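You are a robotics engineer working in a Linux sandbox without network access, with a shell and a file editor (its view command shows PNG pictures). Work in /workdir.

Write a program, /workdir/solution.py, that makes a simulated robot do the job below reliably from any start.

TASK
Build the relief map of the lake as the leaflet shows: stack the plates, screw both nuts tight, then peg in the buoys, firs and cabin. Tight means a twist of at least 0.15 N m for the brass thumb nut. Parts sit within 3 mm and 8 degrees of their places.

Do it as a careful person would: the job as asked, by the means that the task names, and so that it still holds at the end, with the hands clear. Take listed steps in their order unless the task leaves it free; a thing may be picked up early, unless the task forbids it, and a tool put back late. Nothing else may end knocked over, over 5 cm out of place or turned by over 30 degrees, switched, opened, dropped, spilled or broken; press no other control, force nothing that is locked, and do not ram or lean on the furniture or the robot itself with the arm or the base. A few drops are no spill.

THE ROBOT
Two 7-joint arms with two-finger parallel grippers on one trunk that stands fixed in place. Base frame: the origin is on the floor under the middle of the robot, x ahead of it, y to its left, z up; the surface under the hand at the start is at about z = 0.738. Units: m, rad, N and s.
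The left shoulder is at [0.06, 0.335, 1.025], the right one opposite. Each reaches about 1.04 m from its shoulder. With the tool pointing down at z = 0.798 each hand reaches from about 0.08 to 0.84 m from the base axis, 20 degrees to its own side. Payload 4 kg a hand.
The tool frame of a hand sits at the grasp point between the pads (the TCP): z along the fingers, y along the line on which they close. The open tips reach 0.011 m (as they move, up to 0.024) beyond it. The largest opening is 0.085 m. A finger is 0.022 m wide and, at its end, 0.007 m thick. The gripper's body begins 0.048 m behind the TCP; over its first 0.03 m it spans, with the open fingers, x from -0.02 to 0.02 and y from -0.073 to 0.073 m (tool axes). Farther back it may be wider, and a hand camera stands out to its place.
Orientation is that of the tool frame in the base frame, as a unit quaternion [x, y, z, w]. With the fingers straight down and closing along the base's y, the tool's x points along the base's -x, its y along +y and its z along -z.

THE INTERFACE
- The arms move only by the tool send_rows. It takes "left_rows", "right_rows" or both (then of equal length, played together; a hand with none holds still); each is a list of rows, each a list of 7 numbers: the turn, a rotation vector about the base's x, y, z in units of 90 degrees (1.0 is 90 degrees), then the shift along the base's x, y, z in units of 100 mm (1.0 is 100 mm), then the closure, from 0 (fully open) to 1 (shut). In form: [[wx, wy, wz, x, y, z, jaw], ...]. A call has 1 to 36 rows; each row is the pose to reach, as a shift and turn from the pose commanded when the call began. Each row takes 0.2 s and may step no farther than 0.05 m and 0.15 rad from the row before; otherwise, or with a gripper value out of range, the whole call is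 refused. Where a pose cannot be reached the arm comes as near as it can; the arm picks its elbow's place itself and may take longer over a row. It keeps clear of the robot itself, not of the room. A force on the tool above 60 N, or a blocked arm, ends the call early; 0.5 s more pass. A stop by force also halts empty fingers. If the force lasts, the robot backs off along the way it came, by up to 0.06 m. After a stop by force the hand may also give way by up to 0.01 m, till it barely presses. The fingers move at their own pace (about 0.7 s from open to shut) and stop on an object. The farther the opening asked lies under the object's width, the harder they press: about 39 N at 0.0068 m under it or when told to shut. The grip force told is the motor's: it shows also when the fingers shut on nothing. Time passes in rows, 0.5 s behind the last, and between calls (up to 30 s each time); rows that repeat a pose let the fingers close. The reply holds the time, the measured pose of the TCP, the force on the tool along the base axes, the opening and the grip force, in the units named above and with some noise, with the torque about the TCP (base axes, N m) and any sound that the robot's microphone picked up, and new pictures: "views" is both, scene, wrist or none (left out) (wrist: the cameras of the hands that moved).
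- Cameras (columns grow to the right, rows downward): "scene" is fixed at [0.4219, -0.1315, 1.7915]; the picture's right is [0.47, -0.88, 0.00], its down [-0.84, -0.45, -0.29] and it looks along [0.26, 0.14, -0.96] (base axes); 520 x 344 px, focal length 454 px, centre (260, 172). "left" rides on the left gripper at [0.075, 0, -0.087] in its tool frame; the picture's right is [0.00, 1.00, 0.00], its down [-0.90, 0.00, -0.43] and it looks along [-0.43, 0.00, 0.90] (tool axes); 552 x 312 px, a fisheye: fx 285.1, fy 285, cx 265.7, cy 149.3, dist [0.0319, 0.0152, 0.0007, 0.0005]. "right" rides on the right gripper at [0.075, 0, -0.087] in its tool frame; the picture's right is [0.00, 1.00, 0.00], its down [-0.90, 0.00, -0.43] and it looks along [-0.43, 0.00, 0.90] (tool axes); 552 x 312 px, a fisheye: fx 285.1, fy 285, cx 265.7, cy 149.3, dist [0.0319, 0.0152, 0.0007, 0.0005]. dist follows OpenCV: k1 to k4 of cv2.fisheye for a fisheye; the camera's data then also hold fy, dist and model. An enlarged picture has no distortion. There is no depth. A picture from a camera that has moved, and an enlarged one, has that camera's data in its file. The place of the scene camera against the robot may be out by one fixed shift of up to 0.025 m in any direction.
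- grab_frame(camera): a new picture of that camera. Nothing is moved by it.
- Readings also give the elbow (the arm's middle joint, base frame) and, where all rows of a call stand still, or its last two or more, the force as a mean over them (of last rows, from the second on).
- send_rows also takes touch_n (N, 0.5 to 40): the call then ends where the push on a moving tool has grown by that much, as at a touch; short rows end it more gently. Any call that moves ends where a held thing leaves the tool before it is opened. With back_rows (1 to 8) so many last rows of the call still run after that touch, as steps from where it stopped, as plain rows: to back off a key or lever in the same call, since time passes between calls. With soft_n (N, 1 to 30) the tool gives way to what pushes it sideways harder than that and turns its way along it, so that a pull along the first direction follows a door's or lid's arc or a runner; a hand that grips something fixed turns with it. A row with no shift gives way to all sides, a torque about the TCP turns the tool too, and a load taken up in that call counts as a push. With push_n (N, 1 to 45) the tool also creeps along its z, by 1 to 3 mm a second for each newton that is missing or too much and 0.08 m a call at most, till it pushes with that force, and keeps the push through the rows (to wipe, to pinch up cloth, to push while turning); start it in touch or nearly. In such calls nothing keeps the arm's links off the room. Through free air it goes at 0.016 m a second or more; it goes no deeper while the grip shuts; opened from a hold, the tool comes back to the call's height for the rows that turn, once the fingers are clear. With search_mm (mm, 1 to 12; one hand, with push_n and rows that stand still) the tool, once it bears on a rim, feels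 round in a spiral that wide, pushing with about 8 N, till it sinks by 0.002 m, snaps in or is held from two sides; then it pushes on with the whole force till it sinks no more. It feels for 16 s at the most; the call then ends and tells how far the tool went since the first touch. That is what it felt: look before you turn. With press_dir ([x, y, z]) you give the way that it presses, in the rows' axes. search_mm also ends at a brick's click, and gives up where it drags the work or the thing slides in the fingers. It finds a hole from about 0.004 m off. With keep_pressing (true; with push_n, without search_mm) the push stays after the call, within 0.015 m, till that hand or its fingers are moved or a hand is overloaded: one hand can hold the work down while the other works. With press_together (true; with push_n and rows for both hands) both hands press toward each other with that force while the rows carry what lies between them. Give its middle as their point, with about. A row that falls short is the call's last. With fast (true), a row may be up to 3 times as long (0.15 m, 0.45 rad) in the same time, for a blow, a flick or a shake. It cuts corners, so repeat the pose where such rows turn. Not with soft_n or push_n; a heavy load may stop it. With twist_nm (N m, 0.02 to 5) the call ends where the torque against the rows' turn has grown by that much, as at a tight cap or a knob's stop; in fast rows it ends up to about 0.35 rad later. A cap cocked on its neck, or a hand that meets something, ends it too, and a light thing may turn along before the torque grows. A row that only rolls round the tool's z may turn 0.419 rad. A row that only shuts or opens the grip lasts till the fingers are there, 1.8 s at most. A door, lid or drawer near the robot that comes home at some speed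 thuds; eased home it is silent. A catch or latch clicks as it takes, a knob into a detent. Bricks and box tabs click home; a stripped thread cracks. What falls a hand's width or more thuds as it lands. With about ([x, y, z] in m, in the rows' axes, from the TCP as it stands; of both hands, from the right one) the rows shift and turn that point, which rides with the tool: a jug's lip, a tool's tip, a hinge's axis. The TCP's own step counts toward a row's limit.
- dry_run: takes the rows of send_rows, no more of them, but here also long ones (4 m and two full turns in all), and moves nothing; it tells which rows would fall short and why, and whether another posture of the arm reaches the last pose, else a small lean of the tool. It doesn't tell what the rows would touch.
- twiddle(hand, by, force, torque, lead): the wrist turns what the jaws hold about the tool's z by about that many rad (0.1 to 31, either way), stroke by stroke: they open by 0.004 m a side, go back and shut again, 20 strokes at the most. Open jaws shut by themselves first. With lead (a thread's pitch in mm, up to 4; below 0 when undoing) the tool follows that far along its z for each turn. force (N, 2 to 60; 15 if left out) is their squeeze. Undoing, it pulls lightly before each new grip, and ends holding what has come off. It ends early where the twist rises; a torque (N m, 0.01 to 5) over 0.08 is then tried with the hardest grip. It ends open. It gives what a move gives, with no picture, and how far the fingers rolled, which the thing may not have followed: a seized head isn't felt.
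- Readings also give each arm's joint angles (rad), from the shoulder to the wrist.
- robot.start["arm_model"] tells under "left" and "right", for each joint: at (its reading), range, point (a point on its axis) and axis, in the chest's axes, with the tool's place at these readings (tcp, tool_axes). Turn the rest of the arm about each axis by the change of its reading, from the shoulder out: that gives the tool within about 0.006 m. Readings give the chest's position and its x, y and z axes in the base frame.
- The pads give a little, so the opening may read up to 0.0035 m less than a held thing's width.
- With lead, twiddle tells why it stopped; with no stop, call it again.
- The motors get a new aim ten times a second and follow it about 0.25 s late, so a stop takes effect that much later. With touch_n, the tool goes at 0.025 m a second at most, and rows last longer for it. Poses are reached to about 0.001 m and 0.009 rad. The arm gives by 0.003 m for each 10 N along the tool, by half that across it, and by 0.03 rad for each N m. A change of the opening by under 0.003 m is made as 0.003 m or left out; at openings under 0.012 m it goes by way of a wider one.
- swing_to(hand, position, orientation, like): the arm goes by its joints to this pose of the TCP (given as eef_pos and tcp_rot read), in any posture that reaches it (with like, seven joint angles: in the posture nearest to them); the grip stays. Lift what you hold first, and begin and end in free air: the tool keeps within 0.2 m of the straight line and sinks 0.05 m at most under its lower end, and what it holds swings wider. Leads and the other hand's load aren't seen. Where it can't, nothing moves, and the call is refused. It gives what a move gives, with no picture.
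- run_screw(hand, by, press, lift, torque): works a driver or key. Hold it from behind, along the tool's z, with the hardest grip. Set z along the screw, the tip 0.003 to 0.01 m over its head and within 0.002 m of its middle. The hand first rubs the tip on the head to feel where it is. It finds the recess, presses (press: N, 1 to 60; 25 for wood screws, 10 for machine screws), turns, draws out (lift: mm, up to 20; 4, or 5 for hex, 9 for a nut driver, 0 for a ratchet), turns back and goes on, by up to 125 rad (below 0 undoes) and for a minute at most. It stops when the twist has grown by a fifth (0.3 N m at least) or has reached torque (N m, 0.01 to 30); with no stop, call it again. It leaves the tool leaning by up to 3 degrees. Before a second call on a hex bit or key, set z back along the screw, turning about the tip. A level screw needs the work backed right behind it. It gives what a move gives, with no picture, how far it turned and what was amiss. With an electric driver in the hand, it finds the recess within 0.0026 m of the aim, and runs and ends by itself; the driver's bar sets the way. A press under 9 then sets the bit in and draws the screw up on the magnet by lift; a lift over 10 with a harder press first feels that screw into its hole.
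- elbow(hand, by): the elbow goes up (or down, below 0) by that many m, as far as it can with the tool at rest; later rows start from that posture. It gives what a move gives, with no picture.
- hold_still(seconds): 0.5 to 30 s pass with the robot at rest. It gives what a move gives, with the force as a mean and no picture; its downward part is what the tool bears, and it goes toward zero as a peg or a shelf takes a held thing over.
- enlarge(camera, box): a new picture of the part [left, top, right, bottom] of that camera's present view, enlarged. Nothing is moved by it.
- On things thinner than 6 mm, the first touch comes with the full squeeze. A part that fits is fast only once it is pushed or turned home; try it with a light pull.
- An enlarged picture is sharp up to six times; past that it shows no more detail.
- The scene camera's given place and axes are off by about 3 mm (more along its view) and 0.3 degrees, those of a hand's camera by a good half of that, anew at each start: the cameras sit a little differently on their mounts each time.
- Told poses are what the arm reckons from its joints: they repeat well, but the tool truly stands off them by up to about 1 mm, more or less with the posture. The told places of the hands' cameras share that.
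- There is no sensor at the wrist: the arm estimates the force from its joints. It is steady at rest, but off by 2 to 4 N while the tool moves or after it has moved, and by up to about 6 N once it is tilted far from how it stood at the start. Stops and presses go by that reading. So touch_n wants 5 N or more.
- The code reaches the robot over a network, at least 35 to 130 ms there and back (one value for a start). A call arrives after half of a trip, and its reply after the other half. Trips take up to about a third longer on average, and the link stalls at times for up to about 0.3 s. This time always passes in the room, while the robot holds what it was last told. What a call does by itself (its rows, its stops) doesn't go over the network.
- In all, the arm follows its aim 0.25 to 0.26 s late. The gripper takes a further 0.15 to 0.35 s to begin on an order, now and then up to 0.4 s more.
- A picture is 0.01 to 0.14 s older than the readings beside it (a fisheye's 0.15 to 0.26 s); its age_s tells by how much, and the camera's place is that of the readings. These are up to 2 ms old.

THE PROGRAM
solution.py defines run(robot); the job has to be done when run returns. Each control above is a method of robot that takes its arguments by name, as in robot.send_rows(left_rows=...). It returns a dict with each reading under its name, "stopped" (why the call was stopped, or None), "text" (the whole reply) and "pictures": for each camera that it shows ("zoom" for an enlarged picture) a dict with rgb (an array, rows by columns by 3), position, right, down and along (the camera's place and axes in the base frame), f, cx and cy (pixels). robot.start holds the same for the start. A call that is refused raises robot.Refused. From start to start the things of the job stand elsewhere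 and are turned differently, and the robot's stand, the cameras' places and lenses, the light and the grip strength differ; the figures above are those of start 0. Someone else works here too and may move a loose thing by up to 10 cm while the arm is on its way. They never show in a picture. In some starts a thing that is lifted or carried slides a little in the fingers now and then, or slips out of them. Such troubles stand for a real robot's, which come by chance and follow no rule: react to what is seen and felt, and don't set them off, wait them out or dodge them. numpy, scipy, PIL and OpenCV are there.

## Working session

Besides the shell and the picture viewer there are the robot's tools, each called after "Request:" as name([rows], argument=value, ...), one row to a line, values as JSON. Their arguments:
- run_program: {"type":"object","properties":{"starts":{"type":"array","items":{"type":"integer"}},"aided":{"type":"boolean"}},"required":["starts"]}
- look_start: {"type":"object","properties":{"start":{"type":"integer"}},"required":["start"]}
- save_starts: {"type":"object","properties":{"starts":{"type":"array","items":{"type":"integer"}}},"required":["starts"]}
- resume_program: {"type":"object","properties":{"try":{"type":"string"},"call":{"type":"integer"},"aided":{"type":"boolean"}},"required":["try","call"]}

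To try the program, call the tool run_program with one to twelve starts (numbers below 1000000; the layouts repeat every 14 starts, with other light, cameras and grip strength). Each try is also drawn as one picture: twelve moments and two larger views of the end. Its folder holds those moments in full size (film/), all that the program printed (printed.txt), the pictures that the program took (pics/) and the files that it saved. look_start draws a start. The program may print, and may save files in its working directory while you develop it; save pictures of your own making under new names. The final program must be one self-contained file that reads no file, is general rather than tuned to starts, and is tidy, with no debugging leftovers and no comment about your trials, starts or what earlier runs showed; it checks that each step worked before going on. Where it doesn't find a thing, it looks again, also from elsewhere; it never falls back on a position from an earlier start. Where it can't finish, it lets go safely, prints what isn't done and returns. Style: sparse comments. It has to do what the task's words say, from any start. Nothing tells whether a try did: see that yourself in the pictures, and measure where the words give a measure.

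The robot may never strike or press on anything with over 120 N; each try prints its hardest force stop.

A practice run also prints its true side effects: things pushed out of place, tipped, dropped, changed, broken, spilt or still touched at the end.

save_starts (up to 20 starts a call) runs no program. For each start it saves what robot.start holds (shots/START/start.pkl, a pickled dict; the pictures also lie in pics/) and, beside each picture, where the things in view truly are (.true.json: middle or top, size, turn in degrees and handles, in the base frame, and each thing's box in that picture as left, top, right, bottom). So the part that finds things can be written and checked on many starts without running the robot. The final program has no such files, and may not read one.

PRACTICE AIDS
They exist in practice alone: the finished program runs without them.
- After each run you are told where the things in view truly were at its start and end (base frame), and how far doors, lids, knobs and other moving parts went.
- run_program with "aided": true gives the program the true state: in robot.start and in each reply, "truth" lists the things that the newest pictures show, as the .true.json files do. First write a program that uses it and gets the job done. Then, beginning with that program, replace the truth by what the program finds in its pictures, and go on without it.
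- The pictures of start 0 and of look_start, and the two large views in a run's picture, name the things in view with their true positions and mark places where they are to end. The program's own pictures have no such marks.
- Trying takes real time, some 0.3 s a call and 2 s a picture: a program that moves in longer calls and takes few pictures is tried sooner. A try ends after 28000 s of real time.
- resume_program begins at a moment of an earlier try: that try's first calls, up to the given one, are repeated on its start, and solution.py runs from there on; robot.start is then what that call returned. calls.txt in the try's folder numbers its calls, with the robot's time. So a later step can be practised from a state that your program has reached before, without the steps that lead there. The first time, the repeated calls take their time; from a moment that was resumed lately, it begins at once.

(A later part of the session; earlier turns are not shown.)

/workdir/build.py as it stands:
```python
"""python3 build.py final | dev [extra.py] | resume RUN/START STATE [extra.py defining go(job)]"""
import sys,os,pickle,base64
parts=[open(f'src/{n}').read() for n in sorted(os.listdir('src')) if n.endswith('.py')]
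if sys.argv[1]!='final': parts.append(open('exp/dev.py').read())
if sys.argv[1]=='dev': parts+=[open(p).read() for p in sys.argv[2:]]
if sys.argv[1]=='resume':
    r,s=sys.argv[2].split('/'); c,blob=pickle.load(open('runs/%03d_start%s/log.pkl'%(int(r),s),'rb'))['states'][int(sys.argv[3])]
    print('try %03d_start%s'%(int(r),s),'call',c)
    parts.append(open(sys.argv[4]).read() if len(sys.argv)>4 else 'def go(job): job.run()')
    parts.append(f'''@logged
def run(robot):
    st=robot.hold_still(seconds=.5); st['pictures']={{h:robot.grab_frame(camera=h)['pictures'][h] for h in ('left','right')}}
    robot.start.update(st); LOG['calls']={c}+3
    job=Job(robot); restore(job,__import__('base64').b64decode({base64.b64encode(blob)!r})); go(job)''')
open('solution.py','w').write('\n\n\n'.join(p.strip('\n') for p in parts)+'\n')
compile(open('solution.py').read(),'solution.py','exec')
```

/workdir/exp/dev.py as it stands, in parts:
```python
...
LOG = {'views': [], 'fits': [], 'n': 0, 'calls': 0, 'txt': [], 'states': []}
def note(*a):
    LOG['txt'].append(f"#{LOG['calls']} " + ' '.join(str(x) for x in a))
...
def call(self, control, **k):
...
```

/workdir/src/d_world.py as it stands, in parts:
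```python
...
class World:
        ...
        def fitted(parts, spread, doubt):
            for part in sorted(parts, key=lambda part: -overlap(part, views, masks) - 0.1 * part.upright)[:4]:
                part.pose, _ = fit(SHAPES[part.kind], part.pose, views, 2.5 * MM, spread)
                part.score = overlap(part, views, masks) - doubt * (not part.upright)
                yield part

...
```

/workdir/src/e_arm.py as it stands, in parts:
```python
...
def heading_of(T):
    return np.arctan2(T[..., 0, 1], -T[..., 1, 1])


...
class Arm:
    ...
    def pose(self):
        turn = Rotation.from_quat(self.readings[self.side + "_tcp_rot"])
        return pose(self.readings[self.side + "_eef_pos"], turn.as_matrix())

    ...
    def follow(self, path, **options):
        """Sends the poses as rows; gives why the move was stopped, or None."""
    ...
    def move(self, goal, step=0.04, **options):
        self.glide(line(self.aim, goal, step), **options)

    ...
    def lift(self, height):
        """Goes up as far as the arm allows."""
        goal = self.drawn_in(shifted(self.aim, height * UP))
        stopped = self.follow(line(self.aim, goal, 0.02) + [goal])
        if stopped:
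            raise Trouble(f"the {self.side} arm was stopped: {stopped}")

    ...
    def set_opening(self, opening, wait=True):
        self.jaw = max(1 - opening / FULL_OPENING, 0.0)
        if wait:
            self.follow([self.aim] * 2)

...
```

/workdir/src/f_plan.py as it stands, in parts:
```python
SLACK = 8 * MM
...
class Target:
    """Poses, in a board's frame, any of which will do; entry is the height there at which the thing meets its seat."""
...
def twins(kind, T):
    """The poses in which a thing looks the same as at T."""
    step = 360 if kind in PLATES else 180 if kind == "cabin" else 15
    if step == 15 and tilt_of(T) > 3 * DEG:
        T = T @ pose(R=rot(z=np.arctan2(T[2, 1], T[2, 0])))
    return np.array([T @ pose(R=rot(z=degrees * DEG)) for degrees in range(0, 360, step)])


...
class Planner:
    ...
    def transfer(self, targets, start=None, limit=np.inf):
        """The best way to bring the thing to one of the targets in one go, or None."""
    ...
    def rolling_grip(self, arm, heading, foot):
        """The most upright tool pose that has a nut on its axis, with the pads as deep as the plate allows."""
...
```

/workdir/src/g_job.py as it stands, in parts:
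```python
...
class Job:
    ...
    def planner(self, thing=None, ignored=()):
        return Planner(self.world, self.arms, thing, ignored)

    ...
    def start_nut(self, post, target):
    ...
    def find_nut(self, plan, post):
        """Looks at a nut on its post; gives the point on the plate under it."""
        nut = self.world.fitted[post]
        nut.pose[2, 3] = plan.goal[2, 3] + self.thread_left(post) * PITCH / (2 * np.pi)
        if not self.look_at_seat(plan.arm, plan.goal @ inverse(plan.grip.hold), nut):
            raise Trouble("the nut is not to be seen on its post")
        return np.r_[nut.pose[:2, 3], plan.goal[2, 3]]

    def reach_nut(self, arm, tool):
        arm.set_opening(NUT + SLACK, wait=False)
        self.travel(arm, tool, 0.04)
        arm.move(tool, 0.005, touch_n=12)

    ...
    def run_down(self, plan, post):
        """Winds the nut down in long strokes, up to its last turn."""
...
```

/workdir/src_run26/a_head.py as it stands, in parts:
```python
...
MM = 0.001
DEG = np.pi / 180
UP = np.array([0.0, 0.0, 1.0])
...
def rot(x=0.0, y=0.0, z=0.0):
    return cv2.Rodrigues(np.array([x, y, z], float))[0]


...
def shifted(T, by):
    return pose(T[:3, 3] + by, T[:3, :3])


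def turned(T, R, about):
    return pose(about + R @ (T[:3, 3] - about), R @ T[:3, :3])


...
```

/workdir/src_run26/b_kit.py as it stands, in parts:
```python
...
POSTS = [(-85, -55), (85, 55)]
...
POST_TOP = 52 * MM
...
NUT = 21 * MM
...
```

```bash
cd /workdir && grep -n "TRUTH" exp/r*.py | head -3; grep -B3 -A3 "TRUTH" exp/r3.py | head -20; grep "state" runs/026_start56/notes.txt | sed -n 8,14p | tr '\n' ' '
cat > exp/r8.py <<'E'
def go(job):
    w=job.world; post=POSTS[0]
    target = Target(w.boards["base"], twins("nut", pose(np.r_[post, 44] * MM)), entry=POST_TOP, turning=True)
    job.start_nut(post,target)
    plan = job.planner(w.fitted[post]).transfer([target]); job.run_down(plan,post)
    a, foot = plan.arm, job.find_nut(plan, post)
    tool = job.planner(w.fitted[post]).rolling_grip(a, heading_of(plan.goal @ inverse(plan.grip.hold)), foot)
    note('X lean', tool[:3,2].round(2))
    job.reach_nut(a, tool)
    at=lambda x,z=0: shifted(turned(tool,rot(z=x),foot),z*MM*UP)
    Tz=lambda: a.readings[a.side+'_ft_torque'][2]
    Fz=lambda: a.readings[a.side+'_wrist_force'][2]
    def truth():
        t=a.call('grab_frame',camera=a.side)['truth']; t=t if isinstance(t,list) else sum(t.values(),[])
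        n=[x for x in t if 'nut' in x['name']]; n.sort(key=lambda x:np.linalg.norm(np.array(x.get('centre',x.get('middle')))[:2]-foot[:2]))
        if not LOG.get('shown'): LOG['shown']=1; note('X',n[0])
        key=[k for k in n[0] if 'yaw' in k or 'turn' in k][0]
        return [x[key] for x in n[:1]+[x for x in t if 'green' in x['name']][:1]]
    stuck=0; last=None
    for s in range(9):
        a.set_opening(NUT+SLACK); a.move(at(.4)); a.set_opening(0); o=[]
        for x in np.arange(.3,-.41,-.1):
            a.follow([at(x+.05),at(x),at(x)]); y=truth(); o.append(f'{y[0]}/{Tz()}')
            stuck=stuck+1 if last is not None and abs(y[0]-last)<1.5 else 0; last=y[0]
        a.set_opening(NUT+SLACK); note('X stroke',*o,'open',Tz(),truth())
        if stuck>8: break
    for k in range(16):
        a.move(at(.15)); 
        if k%2==0: a.set_opening(0)
        t0=Tz(); a.follow([at(.15-.05*i) for i in range(1,7)]); o=[Tz()]
        for s in (.5,1,3): a.call('hold_still',seconds=s); o.append(Tz())
        a.set_opening(NUT+SLACK); note('X decay','shut' if k%2==0 else 'open',t0,o,Tz())
    note('X',truth())
    for k in range(6):
        a.move(at(0,6),.005); a.set_opening(0); o=[f'{Fz()}']
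        for z in (4,2,0,-1.5):
            a.follow([at(0,z+1),at(0,z)]); o.append(f'{(a.pose-tool)[2,3]/MM:.1f}:{Fz()}')
        a.set_opening(NUT+SLACK); note('X push',*o,'open',f'{(a.pose-tool)[2,3]/MM:.1f}:{Fz()}')
    note('X',truth())
    def strokes(name,path,n=4,**k):
        o=[]
        for _ in range(n):
            a.move(path[0],.005); a.set_opening(0); a.follow(path[1:],**k); t=Tz(); g=a.squeeze; wd=a.opening; a.set_opening(NUT+SLACK); o.append(f'{t-Tz():.2f}/{g}/{wd/MM:.1f}')
        a.move(tool,.005); note('X',name,*o,truth())
    strokes('slow',[at(.15-.01*i) for i in range(31)])
    strokes('quick',[at(.3-.14*i) for i in range(5)])
    strokes('flick',[at(.4),at(0),at(-.4)],fast=True)
    mid=foot+.007*UP
    for deg in (3,6):
        tl=lambda T,s: turned(T,rot(*T[:3,0]*s*deg*DEG),mid)
        strokes(f'wedge{deg}',[at(.15)]+[tl(at(.15-.05*i),i/6) for i in range(1,7)])
    for thr in (.1,.15,.2,.25,.3):
        o=['','']
        for k in range(16):
            a.move(at(.15))
            if k%2==0: a.set_opening(0)
            o[k%2]+='.T'[bool(a.follow([at(.15-.05*i) for i in range(1,7)],twist_nm=thr))]
            if k%2==0: a.set_opening(NUT+SLACK)
        note('X twist',thr,'shut',o[0],'open',o[1],truth())
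    a.lift(.05)
E
```

```text
exp/r4.py:17:        note('TRUTH', tag, t)
#172   : state 7 #200   : state 8 #229   : state 9 #496   : state 10 #516   : state 11 #583   : state 12 #766   : state 13 
```

```bash
cd /workdir && ls && cat exp/r8.py && wc -l src/*.py && python3 build.py resume 26/56 9 exp/r8.py
```

```text
build.py
exp
n.sh
pics
runs
shots
solution.py
src
src_run26
start0
t.sh
tmp
def go(job):
    w=job.world; post=POSTS[0]
    target = Target(w.boards["base"], twins("nut", pose(np.r_[post, 44] * MM)), entry=POST_TOP, turning=True)
    job.start_nut(post,target)
    plan = job.planner(w.fitted[post]).transfer([target]); job.run_down(plan,post)
    a, foot = plan.arm, job.find_nut(plan, post)
    tool = job.planner(w.fitted[post]).rolling_grip(a, heading_of(plan.goal @ inverse(plan.grip.hold)), foot)
    note('X lean', tool[:3,2].round(2))
    job.reach_nut(a, tool)
    at=lambda x,z=0: shifted(turned(tool,rot(z=x),foot),z*MM*UP)
    Tz=lambda: a.readings[a.side+'_ft_torque'][2]
    Fz=lambda: a.readings[a.side+'_wrist_force'][2]
    def truth():
        t=a.call('grab_frame',camera=a.side)['truth']; t=t if isinstance(t,list) else sum(t.values(),[])
        n=[x for x in t if 'nut' in x['name']]; n.sort(key=lambda x:np.linalg.norm(np.array(x.get('centre',x.get('middle')))[:2]-foot[:2]))
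        if not LOG.get('shown'): LOG['shown']=1; note('X',n[0])
        key=[k for k in n[0] if 'yaw' in k or 'turn' in k][0]
        return [x[key] for x in n[:1]+[x for x in t if 'green' in x['name']][:1]]
    stuck=0; last=None
    for s in range(9):
        a.set_opening(NUT+SLACK); a.move(at(.4)); a.set_opening(0); o=[]
        for x in np.arange(.3,-.41,-.1):
            a.follow([at(x+.05),at(x),at(x)]); y=truth(); o.append(f'{y[0]}/{Tz()}')
            stuck=stuck+1 if last is not None and abs(y[0]-last)<1.5 else 0; last=y[0]
        a.set_opening(NUT+SLACK); note('X stroke',*o,'open',Tz(),truth())
        if stuck>8: break
    for k in range(16):
        a.move(at(.15)); 
        if k%2==0: a.set_opening(0)
        t0=Tz(); a.follow([at(.15-.05*i) for i in range(1,7)]); o=[Tz()]
        for s in (.5,1,3): a.call('hold_still',seconds=s); o.append(Tz())
        a.set_opening(NUT+SLACK); note('X decay','shut' if k%2==0 else 'open',t0,o,Tz())
    note('X',truth())
    for k in range(6):
        a.move(at(0,6),.005); a.set_opening(0); o=[f'{Fz()}']
        for z in (4,2,0,-1.5):
            a.follow([at(0,z+1),at(0,z)]); o.append(f'{(a.pose-tool)[2,3]/MM:.1f}:{Fz()}')
        a.set_opening(NUT+SLACK); note('X push',*o,'open',f'{(a.pose-tool)[2,3]/MM:.1f}:{Fz()}')
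    note('X',truth())
    def strokes(name,path,n=4,**k):
        o=[]
        for _ in range(n):
            a.move(path[0],.005); a.set_opening(0); a.follow(path[1:],**k); t=Tz(); g=a.squeeze; wd=a.opening; a.set_opening(NUT+SLACK); o.append(f'{t-Tz():.2f}/{g}/{wd/MM:.1f}')
        a.move(tool,.005); note('X',name,*o,truth())
    strokes('slow',[at(.15-.01*i) for i in range(31)])
    strokes('quick',[at(.3-.14*i) for i in range(5)])
    strokes('flick',[at(.4),at(0),at(-.4)],fast=True)
    mid=foot+.007*UP
    for deg in (3,6):
        tl=lambda T,s: turned(T,rot(*T[:3,0]*s*deg*DEG),mid)
        strokes(f'wedge{deg}',[at(.15)]+[tl(at(.15-.05*i),i/6) for i in range(1,7)])
    for thr in (.1,.15,.2,.25,.3):
        o=['','']
        for k in range(16):
            a.move(at(.15))
            if k%2==0: a.set_opening(0)
            o[k%2]+='.T'[bool(a.follow([at(.15-.05*i) for i in range(1,7)],twist_nm=thr))]
            if k%2==0: a.set_opening(NUT+SLACK)
        note('X twist',thr,'shut',o[0],'open',o[1],truth())
    a.lift(.05)
  108 src/a_head.py
  155 src/b_kit.py
  232 src/c_vision.py
  395 src/d_world.py
  203 src/e_arm.py
  361 src/f_plan.py
  534 src/g_job.py
 1988 total
try 026_start56 call 229
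```

```bash
cd /workdir && cat src/g_job.py
```

```text
LAST_TURN = 5.5


def words(kind):
    return kind + (" plate" if kind in PLATES else " buoy" if kind in BUOYS else "")


def hole_target(board, kind, holes):
    """A part in one of these holes, or near enough to drop the rest of the way."""
    top = THICKNESS[board.kind]
    options = [(T, short ** 2 / 2) for hole in holes for short in ((0,) if board.kind == "rack" else (0, 1, 2.2))
               for T in twins(kind, pose((hole[0] * MM, hole[1] * MM, top - PIN + short * MM)))]
    return Target(board, *map(np.array, zip(*options)), entry=top)


class Job:
    def __init__(self, robot):
        readings = dict(robot.start)
        self.robot = robot
        self.arms = [Arm(robot, side, readings) for side in ("left", "right")]
        self.world = World(table=0.738)
        self.calibrated, self.tight = set(), set()
        self.setbacks, self.wound = Counter(), Counter()
        self.random = np.random.default_rng(0)

    def planner(self, thing=None, ignored=()):
        return Planner(self.world, self.arms, thing, ignored)

    # Moving and looking

    def rise(self, arm, path):
        safe = self.planner(arm.load and arm.load.thing).safe_height(arm, [arm.aim] + path)
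        if arm.aim[2, 3] < safe - 5 * MM:
            arm.lift(safe - arm.aim[2, 3])
        return safe

    def travel(self, arm, goal, above=0.0):
        """Rises, and crosses over to stand at least so far above the goal."""
        safe = self.rise(arm, arm.route(goal))
        goal = arm.drawn_in(shifted(goal, max(safe - goal[2, 3], above) * UP))
        try:
            arm.glide(arm.route(goal))
        except Trouble:
            if arm.readings["stopped"]:
                raise
            arm.lift(0.1)
            arm.swing(arm.aim)
            arm.move(goal)

    def park(self, arm):
        rest = pose((0.47, 0.46 * arm.sign, 1.03), tool_axes(0))
        if not close_to(arm.aim, rest, 0.01, 3 * DEG):
            self.travel(arm, rest)
            if abs(arm.joints - arm.postures(rest[None])).max() > 1.2:
                arm.swing(rest)

    def engage(self, arm):
        for other in self.arms:
            if other is not arm:
                self.park(other)

    def sweep(self, arm, side):
        """Pictures of one half of the table."""
        pictures = []
        arm.set_opening(FULL_OPENING, wait=False)
        for ahead, lean in ((0.56, 10), (0.75, 20), (0.45, -5)):
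            station = pose((ahead, side * arm.sign, 1.07), tool_axes(0, lean * DEG))
            if arm in self.calibrated:
                self.travel(arm, station)
            else:
                arm.swing(station)
                arm.move(station)
                arm.calibrate()
                self.calibrated.add(arm)
            pictures += [arm.picture(-0.88, 0.06, -0.3), arm.picture(-0.06, 0.88, -0.3)]
        views = [arm.view(picture) for picture in pictures]
        self.park(arm)
        return views

    def survey(self):
        """Finds everything, from further viewpoints if need be; gives what stays unseen."""
        views = []
        for side in (0.27, 0.14, 0.5):
            for arm in sorted(self.arms, key=lambda arm: arm.sign * arm.pose[1, 3]):
                views += self.sweep(arm, side)
            lost = self.world.update(views)
            if not lost:
                break
        return lost

    def look_twice(self, arm, tool, point, radius):
        """Views from either side, above a tool pose."""
        views = []
        for side in (0.03, -0.03):
            self.travel(arm, shifted(tool, side * tool[:3, 1] * [1, 1, 0]), 0.05)
            views.append(arm.look(point, radius))
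        return views

    def inspect(self, arm, tool, thing):
        self.engage(arm)
        arm.set_opening(FULL_OPENING, wait=False)
        if thing.kind in PLATES:
            self.world.refine_board(thing, self.look_twice(arm, tool, thing.centre, 0.13))
        else:
            self.world.refine_part(thing, self.look_twice(arm, tool, thing.centre, 0.05))
        above = np.vstack(thing.bulk)[:, 2].min() - self.world.table
        if abs(above) < 3.5 * MM:
            self.world.table += above / 2

    # Choosing

    def rack_holes(self, thing):
        rack = self.world.boards.get("rack")
        if rack is None or thing.kind not in PEGS:
            return []
        heights = cv2.dilate(self.world.heights(without=[thing]), disc(15))
        return [hole for hole in RACK_HOLES
                if self.world.grid.read(heights, apply(rack.pose, np.r_[hole, 0] * MM)) < rack.pose[2, 3] + 0.018]

    def table_poses(self, thing, rest, count):
        turns = [rot(z=degrees * DEG) @ rest for degrees in range(0, 360, 15)]
        return self.random.permutation(self.planner(thing).free_poses(turns))[:count]

    def parkings(self, part):
        """Anywhere that a part stands upright and out of the way; a peg stands safest in the rack."""
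        holes = self.rack_holes(part)
        table = Target(None, self.table_poses(part, np.eye(3), 400), 2.0 * bool(holes))
        return [hole_target(self.world.boards["rack"], part.kind, holes), table] if holes else [table]

    def stations(self, thing):
        """Places where a thing can be put down, the way up that it is, to be gripped anew."""
        holes = self.rack_holes(thing) if thing.upright else []
        poses = self.table_poses(thing, np.eye(3) if thing.upright else thing.pose[:3, :3], 200)
        return ([hole_target(self.world.boards["rack"], thing.kind, [hole]) for hole in holes]
                + [Target(None, twins(thing.kind, T), 2.0 * bool(holes)) for T in poses])

    def plan(self, thing, targets, ignored=()):
        planner = self.planner(thing, ignored)
        plan = planner.transfer(targets)
        if plan is None or plan.cost > 3.5:
            return planner.detour(targets, self.stations(thing), plan.cost - 0.3 if plan else np.inf) or plan
        return plan

    def make_room(self, thing, targets, waiting):
        """Gives a plan, after clearing away the parts that would spoil it."""
        plan = self.plan(thing, targets)
        if plan is None or plan.cost > 3:
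            others = [part for part in self.world.loose if part not in (thing, *waiting)]
            ideal = self.plan(thing, targets, others)
            if ideal and (plan is None or (ideal.cost < plan.cost - 1.2 and not self.failures % 2)):
                for part in self.planner(thing).blockers(ideal, others):
                    self.clear_away(part, (thing, *waiting))
                plan = self.plan(thing, targets)
        return plan

    # Taking and putting

    def take(self, thing, plan):
        arm, grip, tool = plan.arm, plan.grip, plan.source
        self.engage(arm)
        arm.set_opening(grip.width + SLACK, wait=False)
        self.travel(arm, tool, 0.04)
        arm.move(tool, 0.005, touch_n=12)
        view = arm.look(thing.centre, SHAPES[thing.kind].radius + 0.012)
        seen, quality = self.fit_near_hand(thing.kind, thing.pose, view, 0.05 * DEG)
        if quality < 0.4 or not close_to(seen, thing.pose, 3 * MM, 6 * DEG):
            raise Trouble(f"the {words(thing.kind)} has moved")
        if thing.kind not in PLATES:
            sideways = tool[:3, 1] * ((apply(seen, SHAPES[thing.kind].centre) - tool[:3, 3]) @ tool[:3, 1])
            if np.linalg.norm(sideways) > 0.5 * MM:
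                arm.move(shifted(tool, sideways))
        hold = inverse(arm.pose) @ seen @ inverse(thing.pose) @ tool @ grip.hold
        arm.set_opening(0)
        if abs(arm.opening - grip.width) > 4.5 * MM:
            raise Trouble(f"the fingers missed the {words(thing.kind)}")
        if thing.kind not in PLATES:
            hold[1, 3] = 0
        arm.load = Grip(hold, arm.opening, thing=thing)

    @staticmethod
    def fit_near_hand(kind, guess, view, swivel, doubt=1):
        """One view tells little about a small part's distance, so that is kept."""
        if kind in PLATES:
            return fit(SHAPES[kind], guess, [view], 5 * MM * doubt, np.repeat([3 * MM, 3 * DEG], 3) * doubt)
        ray, across = apply(guess, SHAPES[kind].centre) - view.eye, view.tool[:3, 1]
        ray /= np.linalg.norm(ray)
        spread = [2 * MM * doubt, MM, 0.05 * MM, 0.3 * DEG, swivel * doubt, 0.3 * DEG]
        return fit(SHAPES[kind], guess, [view], 3 * MM * doubt, spread, np.c_[np.cross(across, ray), across, ray])

    def check_hold(self, arm):
        """Sees how the load sits in the fingers; tells whether it has stayed as it was."""
        load, thing = arm.load, arm.load.thing
        thing.pose = arm.pose @ load.hold
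        view = arm.look(thing.centre, SHAPES[thing.kind].radius + 0.012).behind(self.world.rings(thing.kind))
        swivel, quality = (0.1 if thing.kind == "nut" else 2) * DEG, 0
        for doubt in (1, 3):
            if quality < 0.8:
                seen, agreeing = self.fit_near_hand(thing.kind, view.tool @ load.hold, view, swivel, doubt)
                if agreeing > quality + 0.15:
                    thing.pose, quality = seen, agreeing
        if quality < 0.35 or arm.opening < load.width - 4 * MM:
            raise Trouble(f"the {words(thing.kind)} has slipped")
        before, load.hold = load.hold, inverse(view.tool) @ thing.pose
        return close_to(before, load.hold, *((1.2 * MM, DEG) if thing.kind in PLATES else (1.5 * MM, 4 * DEG)))

    def shove(self, thing):
        """Slides a thing that offers no grip to a better place."""
        choose = Planner.haul if thing.kind in PLATES else Planner.nudge
        arm, tool, _ = choose(self.planner(thing))
        self.inspect(arm, shifted(tool, (thing.centre - apply(tool, tip_depth(0) * UP)) * [1, 1, 0]), thing)
        arm, tool, way = choose(Planner(self.world, [arm], thing))
        arm.set_opening(0, wait=False)
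        self.travel(arm, tool, 0.04)
        arm.move(tool, 0.005, touch_n=12)
        arm.move(shifted(tool, way), 0.005, touch_n=15)
        arm.move(shifted(tool, way - 3 * MM * way / np.linalg.norm(way)))
        self.rise(arm, [])

    def fetch(self, thing, targets, waiting=()):
        """Takes a thing up so that it can go to one of the targets, by way of other places if need be."""
        for _ in range(4):
            plan = self.make_room(thing, targets, waiting)
            if plan is None:
                self.shove(thing)
                break
            if thing.kind in PLATES and plan.target.board:
                self.measure_seat(plan)
            self.inspect(plan.arm, plan.source, thing)
            plan = Planner(self.world, [plan.arm], thing).transfer([plan.target], limit=plan.cost + 1.5)
            if plan is None:
                continue
            self.take(thing, plan)
            if plan.target in targets:
                return plan
            self.put(plan)
        raise Trouble(f"there was no good grip on the {words(thing.kind)}")

    def measure_seat(self, plan):
        arm, load, goal = plan.arm, plan.arm.load, plan.goal
        self.engage(arm)
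        if not load:
            arm.set_opening(FULL_OPENING, wait=False)
        views = self.look_twice(arm, goal @ inverse((load or plan.grip).hold), goal[:3, 3], 0.12)
        self.world.refine_board(plan.target.board, views, load.bulk if load else [])

    def bring(self, plan):
        """Carries the load over its place and takes a close look at both; a plate hides its place."""
        arm, load = plan.arm, plan.arm.load
        if plan.target.board and load.thing.kind not in PLATES:
            self.measure_seat(plan)
        else:
            self.travel(arm, plan.goal @ inverse(load.hold))
        if not self.check_hold(arm):
            plan.choice = self.planner(load.thing).placing(arm, plan.target)
            if plan.choice is None:
                raise Trouble(f"the {words(load.thing.kind)} has slid too far")

    def hover(self, arm, place):
        """Brings the load to a pose and sees that it is there."""
        if arm.aim[2, 3] > (place @ inverse(arm.load.hold))[2, 3] + 8 * MM:
            self.travel(arm, place @ inverse(arm.load.hold), 0.01)
        for _ in range(3):
            arm.move(place @ inverse(arm.load.hold), 0.005, touch_n=12)
            if self.check_hold(arm):
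                break

    def enter(self, plan, depth):
        """Lowers the load about so far into its seat, feeling round the place seen; gives the seated tool pose."""
        arm, target, load = plan.arm, plan.target, plan.arm.load
        rim = target.entry - target.poses[plan.choice, 2, 3]
        for offset in ((0, 0), (0, 0), (-1.3, 0), (1.3, 0), (0, 1.2), (0, -1.2), (-2.6, 0), (2.6, 0)):
            goal = shifted(plan.goal, rot(z=heading_of(plan.goal @ inverse(load.hold)))[:, :2] @ offset * MM)
            self.hover(arm, shifted(goal, (rim + 4 * MM) * UP))
            high, low = arm.aim, shifted(goal, max(rim - depth, 0) * UP)
            if load.thing.kind in PLATES:
                entered = self.thread(arm, low)
            else:
                short = arm.press(low @ inverse(load.hold), 1.2 * MM, 10)
                entered = short < (4 if target.turning else 1.5) * MM and self.check_hold(arm)
            if entered:
                return goal @ inverse(load.hold)
            arm.move(high)
            self.check_hold(arm)
        raise Trouble(f"the {words(load.thing.kind)} does not go in")

    def thread(self, arm, low):
        """Lowers a plate down both posts, easing it over the step where stud meets post; tells whether it got there."""
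        load, holes = arm.load, at_height(POSTS, 0) * MM
        for reach in (0.8 * MM, 1.1 * MM, 1.4 * MM, None):
            arm.press(low @ inverse(load.hold), 1.2 * MM, 9)
            self.check_hold(arm)
            short = np.max((apply(load.thing.pose, holes) - apply(low, holes))[:, 2])
            if reach is None or not 2.5 * MM < short < 8.5 * MM:
                return short <= 2.5 * MM
            level = shifted(low, short * UP) @ inverse(load.hold)
            arm.follow(line(arm.aim, level))
            arm.follow([shifted(turned(level, rot(z=6 * reach * np.sin(7 * phase)), low[:3, 3]),
                                rot(z=phase) @ [reach * np.sin(5 * phase), 0, -0.7 * MM * phase])
                        for phase in np.linspace(0, np.pi, 36)], touch_n=14)

    def lay_down(self, arm, tool, doubt):
        self.travel(arm, tool)
        arm.move(shifted(tool, doubt * UP), 0.005, touch_n=12)
        arm.press(shifted(tool, -MM * UP), MM, 6)

    def release(self, arm):
        load = arm.load
        load.thing.pose = arm.pose @ load.hold
        arm.set_opening(load.width + RELEASE)
        arm.load = None
        arm.move(shifted(arm.aim, 0.05 * UP), 0.012)

    def put(self, plan):
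        """A peg is pressed home before it is let go, as it may bounce out of its hole."""
        arm, target, thing = plan.arm, plan.target, plan.arm.load.thing
        self.bring(plan)
        if not target.board:
            self.lay_down(arm, plan.goal @ inverse(arm.load.hold), 4 * MM)
            return self.release(arm)
        tool = self.enter(plan, (12 if thing.kind in PLATES else 5.5) * MM)
        rest = (target.poses[0] - target.poses[plan.choice])[2, 3] * UP
        if thing.kind in PLATES:
            arm.press(tool, 3 * MM, 12)
        else:
            arm.press(shifted(tool, rest - MM * UP), MM, 7)
        self.release(arm)
        thing.pose = shifted(plan.goal, rest)

    # The steps

    def clear_away(self, part, waiting=()):
        self.put(self.fetch(part, self.parkings(part), waiting))

    def in_the_way(self, plate):
        """The loose parts that lie on a plate or the base, or stand by them."""
        grid = self.world.grid
        image = np.zeros(grid.shape, np.float32)
        for solid in plate.bulk + self.world.boards["base"].bulk:
            grid.cover(image, solid)
        under, near = cv2.erode(image, disc(2)), cv2.dilate(image, disc(5))
        return [part for part in self.world.loose if grid.read(near if part.upright else under, np.vstack(part.bulk)).any()]

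    def stack(self, name):
        world, base, plate = self.world, self.world.boards.get("base"), self.world.boards.get(name)
        if base is None or plate is None:
            raise Trouble(f"the base or the {words(name)} is not to be seen")
        for part in self.in_the_way(plate):
            self.clear_away(part)
        if apart(plate.pose, base.pose)[0] < 0.18 and plate.pose[2, 3] > world.table + 4 * MM:
            self.put(self.fetch(plate, [Target(None, self.table_poses(plate, np.eye(3), 400))]))
        target = Target(base, inverse(base.pose) @ world.next_seat[None], entry=POST_TOP)
        plan = self.fetch(plate, [target])
        self.put(plan)
        self.inspect(plan.arm, shifted(plan.arm.aim, -0.05 * UP), plate)
        if not close_to(plate.pose, world.next_seat, 4 * MM, 2.5 * DEG):
            raise Trouble(f"the {words(plate.kind)} does not lie flat on the stack")
        world.add_to_stack(plate)

    def handiest(self, kind, target):
        def cost(part):
            if part in on_stack:
                return -1 - target.holds(part, 4 * MM)
            plan = self.planner(part).transfer([target])
            return plan.cost if plan else 100 + self.random.random()

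        on_stack = self.in_the_way(self.world.top)
        parts = [part for part in self.world.loose if part.kind == kind]
        if not parts:
            raise Trouble(f"no {words(kind)} is to be seen")
        part = min(parts, key=cost)
        if not part.upright:
            self.clear_away(part)
        return part

    def look_at_seat(self, arm, tool, part):
        """Measures the stack, and a part that should be on it; tells whether the part is there."""
        self.engage(arm)
        arm.set_opening(FULL_OPENING, wait=False)
        views = self.look_twice(arm, tool, part.centre, 0.07)
        self.world.refine_board(self.world.top, views)
        return self.world.refine_seated(part, views)

    def peg(self, place):
        kind, plate, hole = place
        target = hole_target(self.world.boards[plate], kind, [hole])
        part = self.handiest(kind, target)
        if not target.holds(part, 4 * MM):
            plan = self.fetch(part, [target])
            self.put(plan)
            if not self.look_at_seat(plan.arm, shifted(plan.arm.aim, -0.05 * UP), part) or not target.holds(part):
                raise Trouble(f"the {words(kind)} does not sit in its hole")
        self.world.fix(place, part)

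    def start_nut(self, post, target):
        nut = self.handiest("nut", target)
        plan = self.fetch(nut, [target])
        arm = plan.arm
        self.bring(plan)
        tool = self.enter(plan, 3 * MM)
        stroke = self.planner(nut).stroke(arm, arm.aim, plan.goal[:3, 3], back=False)
        arm.follow(stroke, twist_nm=0.35)
        self.wound[post] = apart(stroke[0], arm.aim)[1]
        self.release(arm)
        if not self.look_at_seat(arm, tool, nut) or np.linalg.norm((nut.pose - plan.goal)[:2, 3]) > 2 * MM:
            raise Trouble("the nut is not on its post")
        self.world.fix(post, nut)

    def thread_left(self, post):
        """About how far the nut has yet to be turned."""
        return max(2 * np.pi * THREAD / PITCH - self.wound[post], 0)

    def find_nut(self, plan, post):
        """Looks at a nut on its post; gives the point on the plate under it."""
        nut = self.world.fitted[post]
        nut.pose[2, 3] = plan.goal[2, 3] + self.thread_left(post) * PITCH / (2 * np.pi)
        if not self.look_at_seat(plan.arm, plan.goal @ inverse(plan.grip.hold), nut):
            raise Trouble("the nut is not to be seen on its post")
        return np.r_[nut.pose[:2, 3], plan.goal[2, 3]]

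    def reach_nut(self, arm, tool):
        arm.set_opening(NUT + SLACK, wait=False)
        self.travel(arm, tool, 0.04)
        arm.move(tool, 0.005, touch_n=12)

    @staticmethod
    def turn_nut(arm, stroke, twist):
        """One stroke with the hardest grip, and back with open fingers; gives the angle and the grip's force."""
        arm.set_opening(0)
        if abs(arm.opening - NUT) > 3 * MM:
            raise Trouble("the fingers missed the nut")
        arm.follow(stroke, twist_nm=twist)
        angle, squeeze = apart(stroke[0], arm.aim)[1], arm.squeeze
        arm.set_opening(NUT + SLACK)
        arm.glide(stroke[np.argmin([apart(T, arm.aim)[1] for T in stroke])::-1])
        return angle, squeeze

    def run_down(self, plan, post):
        """Winds the nut down in long strokes, up to its last turn."""
        arm, foot = plan.arm, self.find_nut(plan, post)
        tool = pose(foot, plan.goal[:3, :3]) @ inverse(plan.grip.hold)
        stroke = self.planner(self.world.fitted[post]).stroke(arm, tool, foot)
        self.reach_nut(arm, stroke[0])
        for _ in range(50):
            if self.thread_left(post) > LAST_TURN:
                self.wound[post] += self.turn_nut(arm, stroke, 0.35)[0]
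        arm.lift(0.03)

    def tighten(self, plan, post):
        """Short rolls, lest the stack turn along, until the nut withstands the twist; tells whether it does."""
        arm, foot = plan.arm, self.find_nut(plan, post)
        tool = self.planner(self.world.fitted[post]).rolling_grip(arm, heading_of(plan.goal @ inverse(plan.grip.hold)), foot)
        self.reach_nut(arm, tool)
        proofs = 0
        for _ in range(25):
            _, squeeze = self.turn_nut(arm, [turned(tool, rot(z=-0.04 * step), foot) for step in range(6)], 0.25)
            arm.move(tool @ pose(R=rot(z=-0.25)))
            proofs = proofs + 1 if arm.roll(0.5, max(TIGHT, 0.0055 * squeeze)) else 0
            arm.move(tool)
            if proofs == 3:
                break
        arm.lift(0.03)
        self.wound[post] += LAST_TURN
        return proofs == 3

    def screw(self, post):
        target = Target(self.world.boards["base"], twins("nut", pose(np.r_[post, 44] * MM)), entry=POST_TOP, turning=True)
        if post not in self.world.fitted:
            self.start_nut(post, target)
        plan = self.planner(self.world.fitted[post]).transfer([target])
        if plan is None:
            raise Trouble("there is no way to turn the nut")
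        if self.thread_left(post) > LAST_TURN:
            self.run_down(plan, post)
        tight = self.tighten(plan, post)
        self.find_nut(plan, post)
        if not (tight and target.holds(self.world.fitted[post])):
            raise Trouble("the nut is not tight")
        self.tight.add(post)

    # The whole job

    def steps_left(self):
        world = self.world
        return ([(f"stacking the {name} plate", self.stack, name) for name in PLATES if name not in world.stack]
                + [("tightening a nut", self.screw, post) for post in POSTS if post not in self.tight]
                + [(f"pegging a {words(place[0])} into the {place[1]} plate", self.peg, place)
                   for place in PLACES if place not in world.fitted])

    @property
    def failures(self):
        """How often the present step has gone wrong."""
        return self.setbacks[len(self.steps_left())]

    def recover(self):
        """Empties both hands and takes them clear."""
        for arm in self.arms:
            if arm.load and arm.opening > arm.load.width - 4 * MM:
                self.lay_down(arm, self.planner(arm.load.thing).refuge(arm), 0.02 if self.failures < 3 else 0.06)
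                self.release(arm)
            arm.load = None
            arm.set_opening(arm.opening + RELEASE)
            self.rise(arm, [])

    def give_up(self):
        """Lowers whatever is still held until it rests, and lets go of it."""
        for arm in self.arms:
            with suppress(Trouble):
                if arm.load:
                    arm.press(shifted(arm.aim, (self.world.table - arm.aim[2, 3]) * UP), 2 * MM, 7)
                    self.release(arm)

    def run(self):
        for _ in range(45):
            try:
                self.recover()
                self.survey()
                if not self.steps_left() or self.failures > 8:
                    break
                for _, step, what in self.steps_left():
                    for arm in self.arms:
                        arm.whim = self.random.uniform(0, 0.7) if self.failures > 1 else 0.0
                    step(what)
            except Exception as trouble:
                print("Looking again, as", trouble)
                self.setbacks[len(self.steps_left())] += 1
                if self.failures > 11:
                    break
        self.give_up()


def run(robot):
    job = Job(robot)
    job.run()
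    print("Not done: " + ", ".join(text for text, _, _ in job.steps_left()) if job.steps_left() else "The map is built.")
```

Request:
resume_program(try="026_start56", call=229, aided=true)

```text
start 56: the program ran to its end; ended at 1664 s after 698 calls; force stops 0; side effects: none; picture: runs/028_start56/film.png
truly, at the start (base frame, m): purple contour plate middle [0.766, 0.263, 0.746], turned -93.0 degrees; blue contour plate middle [0.593, -0.233, 0.746], turned -89.0 degrees; teal contour plate middle [0.529, 0.28, 0.746], turned -78.0 degrees; green contour plate middle [0.766, -0.238, 0.746], turned -91.0 degrees; red buoy peg middle [0.827, 0.2, 0.767], turned 18.0 degrees; red buoy peg middle [0.534, -0.228, 0.767], turned 159.0 degrees; yellow buoy peg middle [0.741, -0.25, 0.759], turned -12.0 degrees; yellow buoy peg middle [0.587, -0.306, 0.767], turned 55.0 degrees; white buoy peg middle [0.646, 0.104, 0.759], turned 138.0 degrees; white buoy peg middle [0.608, 0.026, 0.748], turned -106.0 degrees; little fir middle [0.57, 0.324, 0.769], turned -88.0 degrees; little fir middle [0.499, -0.107, 0.761], turned -160.0 degrees; little fir middle [0.674, -0.106, 0.761], turned -1.0 degrees; little cabin middle [0.459, -0.152, 0.755], turned 30.0 degrees; brass thumb nut middle [0.712, -0.397, 0.749], turned -166.0 degrees; brass thumb nut middle [0.642, -0.39, 0.749], turned 160.0 degrees
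truly, at the end (base frame, m): purple contour plate middle [0.739, 0.018, 0.76], turned -89.0 degrees; blue contour plate middle [0.739, 0.018, 0.768], turned -89.0 degrees; teal contour plate middle [0.739, 0.018, 0.776], turned -89.0 degrees; green contour plate middle [0.738, 0.018, 0.784], turned -89.0 degrees; red buoy peg middle [0.546, -0.057, 0.766], turned -12.0 degrees; red buoy peg middle [0.549, 0.116, 0.766], turned -171.0 degrees; yellow buoy peg middle [0.741, -0.25, 0.759], turned -12.0 degrees; yellow buoy peg middle [0.556, -0.016, 0.766], turned 85.0 degrees; white buoy peg middle [0.646, 0.104, 0.759], turned 138.0 degrees; white buoy peg middle [0.608, 0.026, 0.748], turned -106.0 degrees; little fir middle [0.567, 0.025, 0.768], turned -117.0 degrees; little fir middle [0.499, -0.107, 0.761], turned -160.0 degrees; little fir middle [0.674, -0.106, 0.761], turned -1.0 degrees; little cabin middle [0.459, -0.152, 0.755], turned 30.0 degrees; brass thumb nut middle [0.682, 0.102, 0.795], turned -3.0 degrees; brass thumb nut middle [0.642, -0.39, 0.749], turned 160.0 degrees
```

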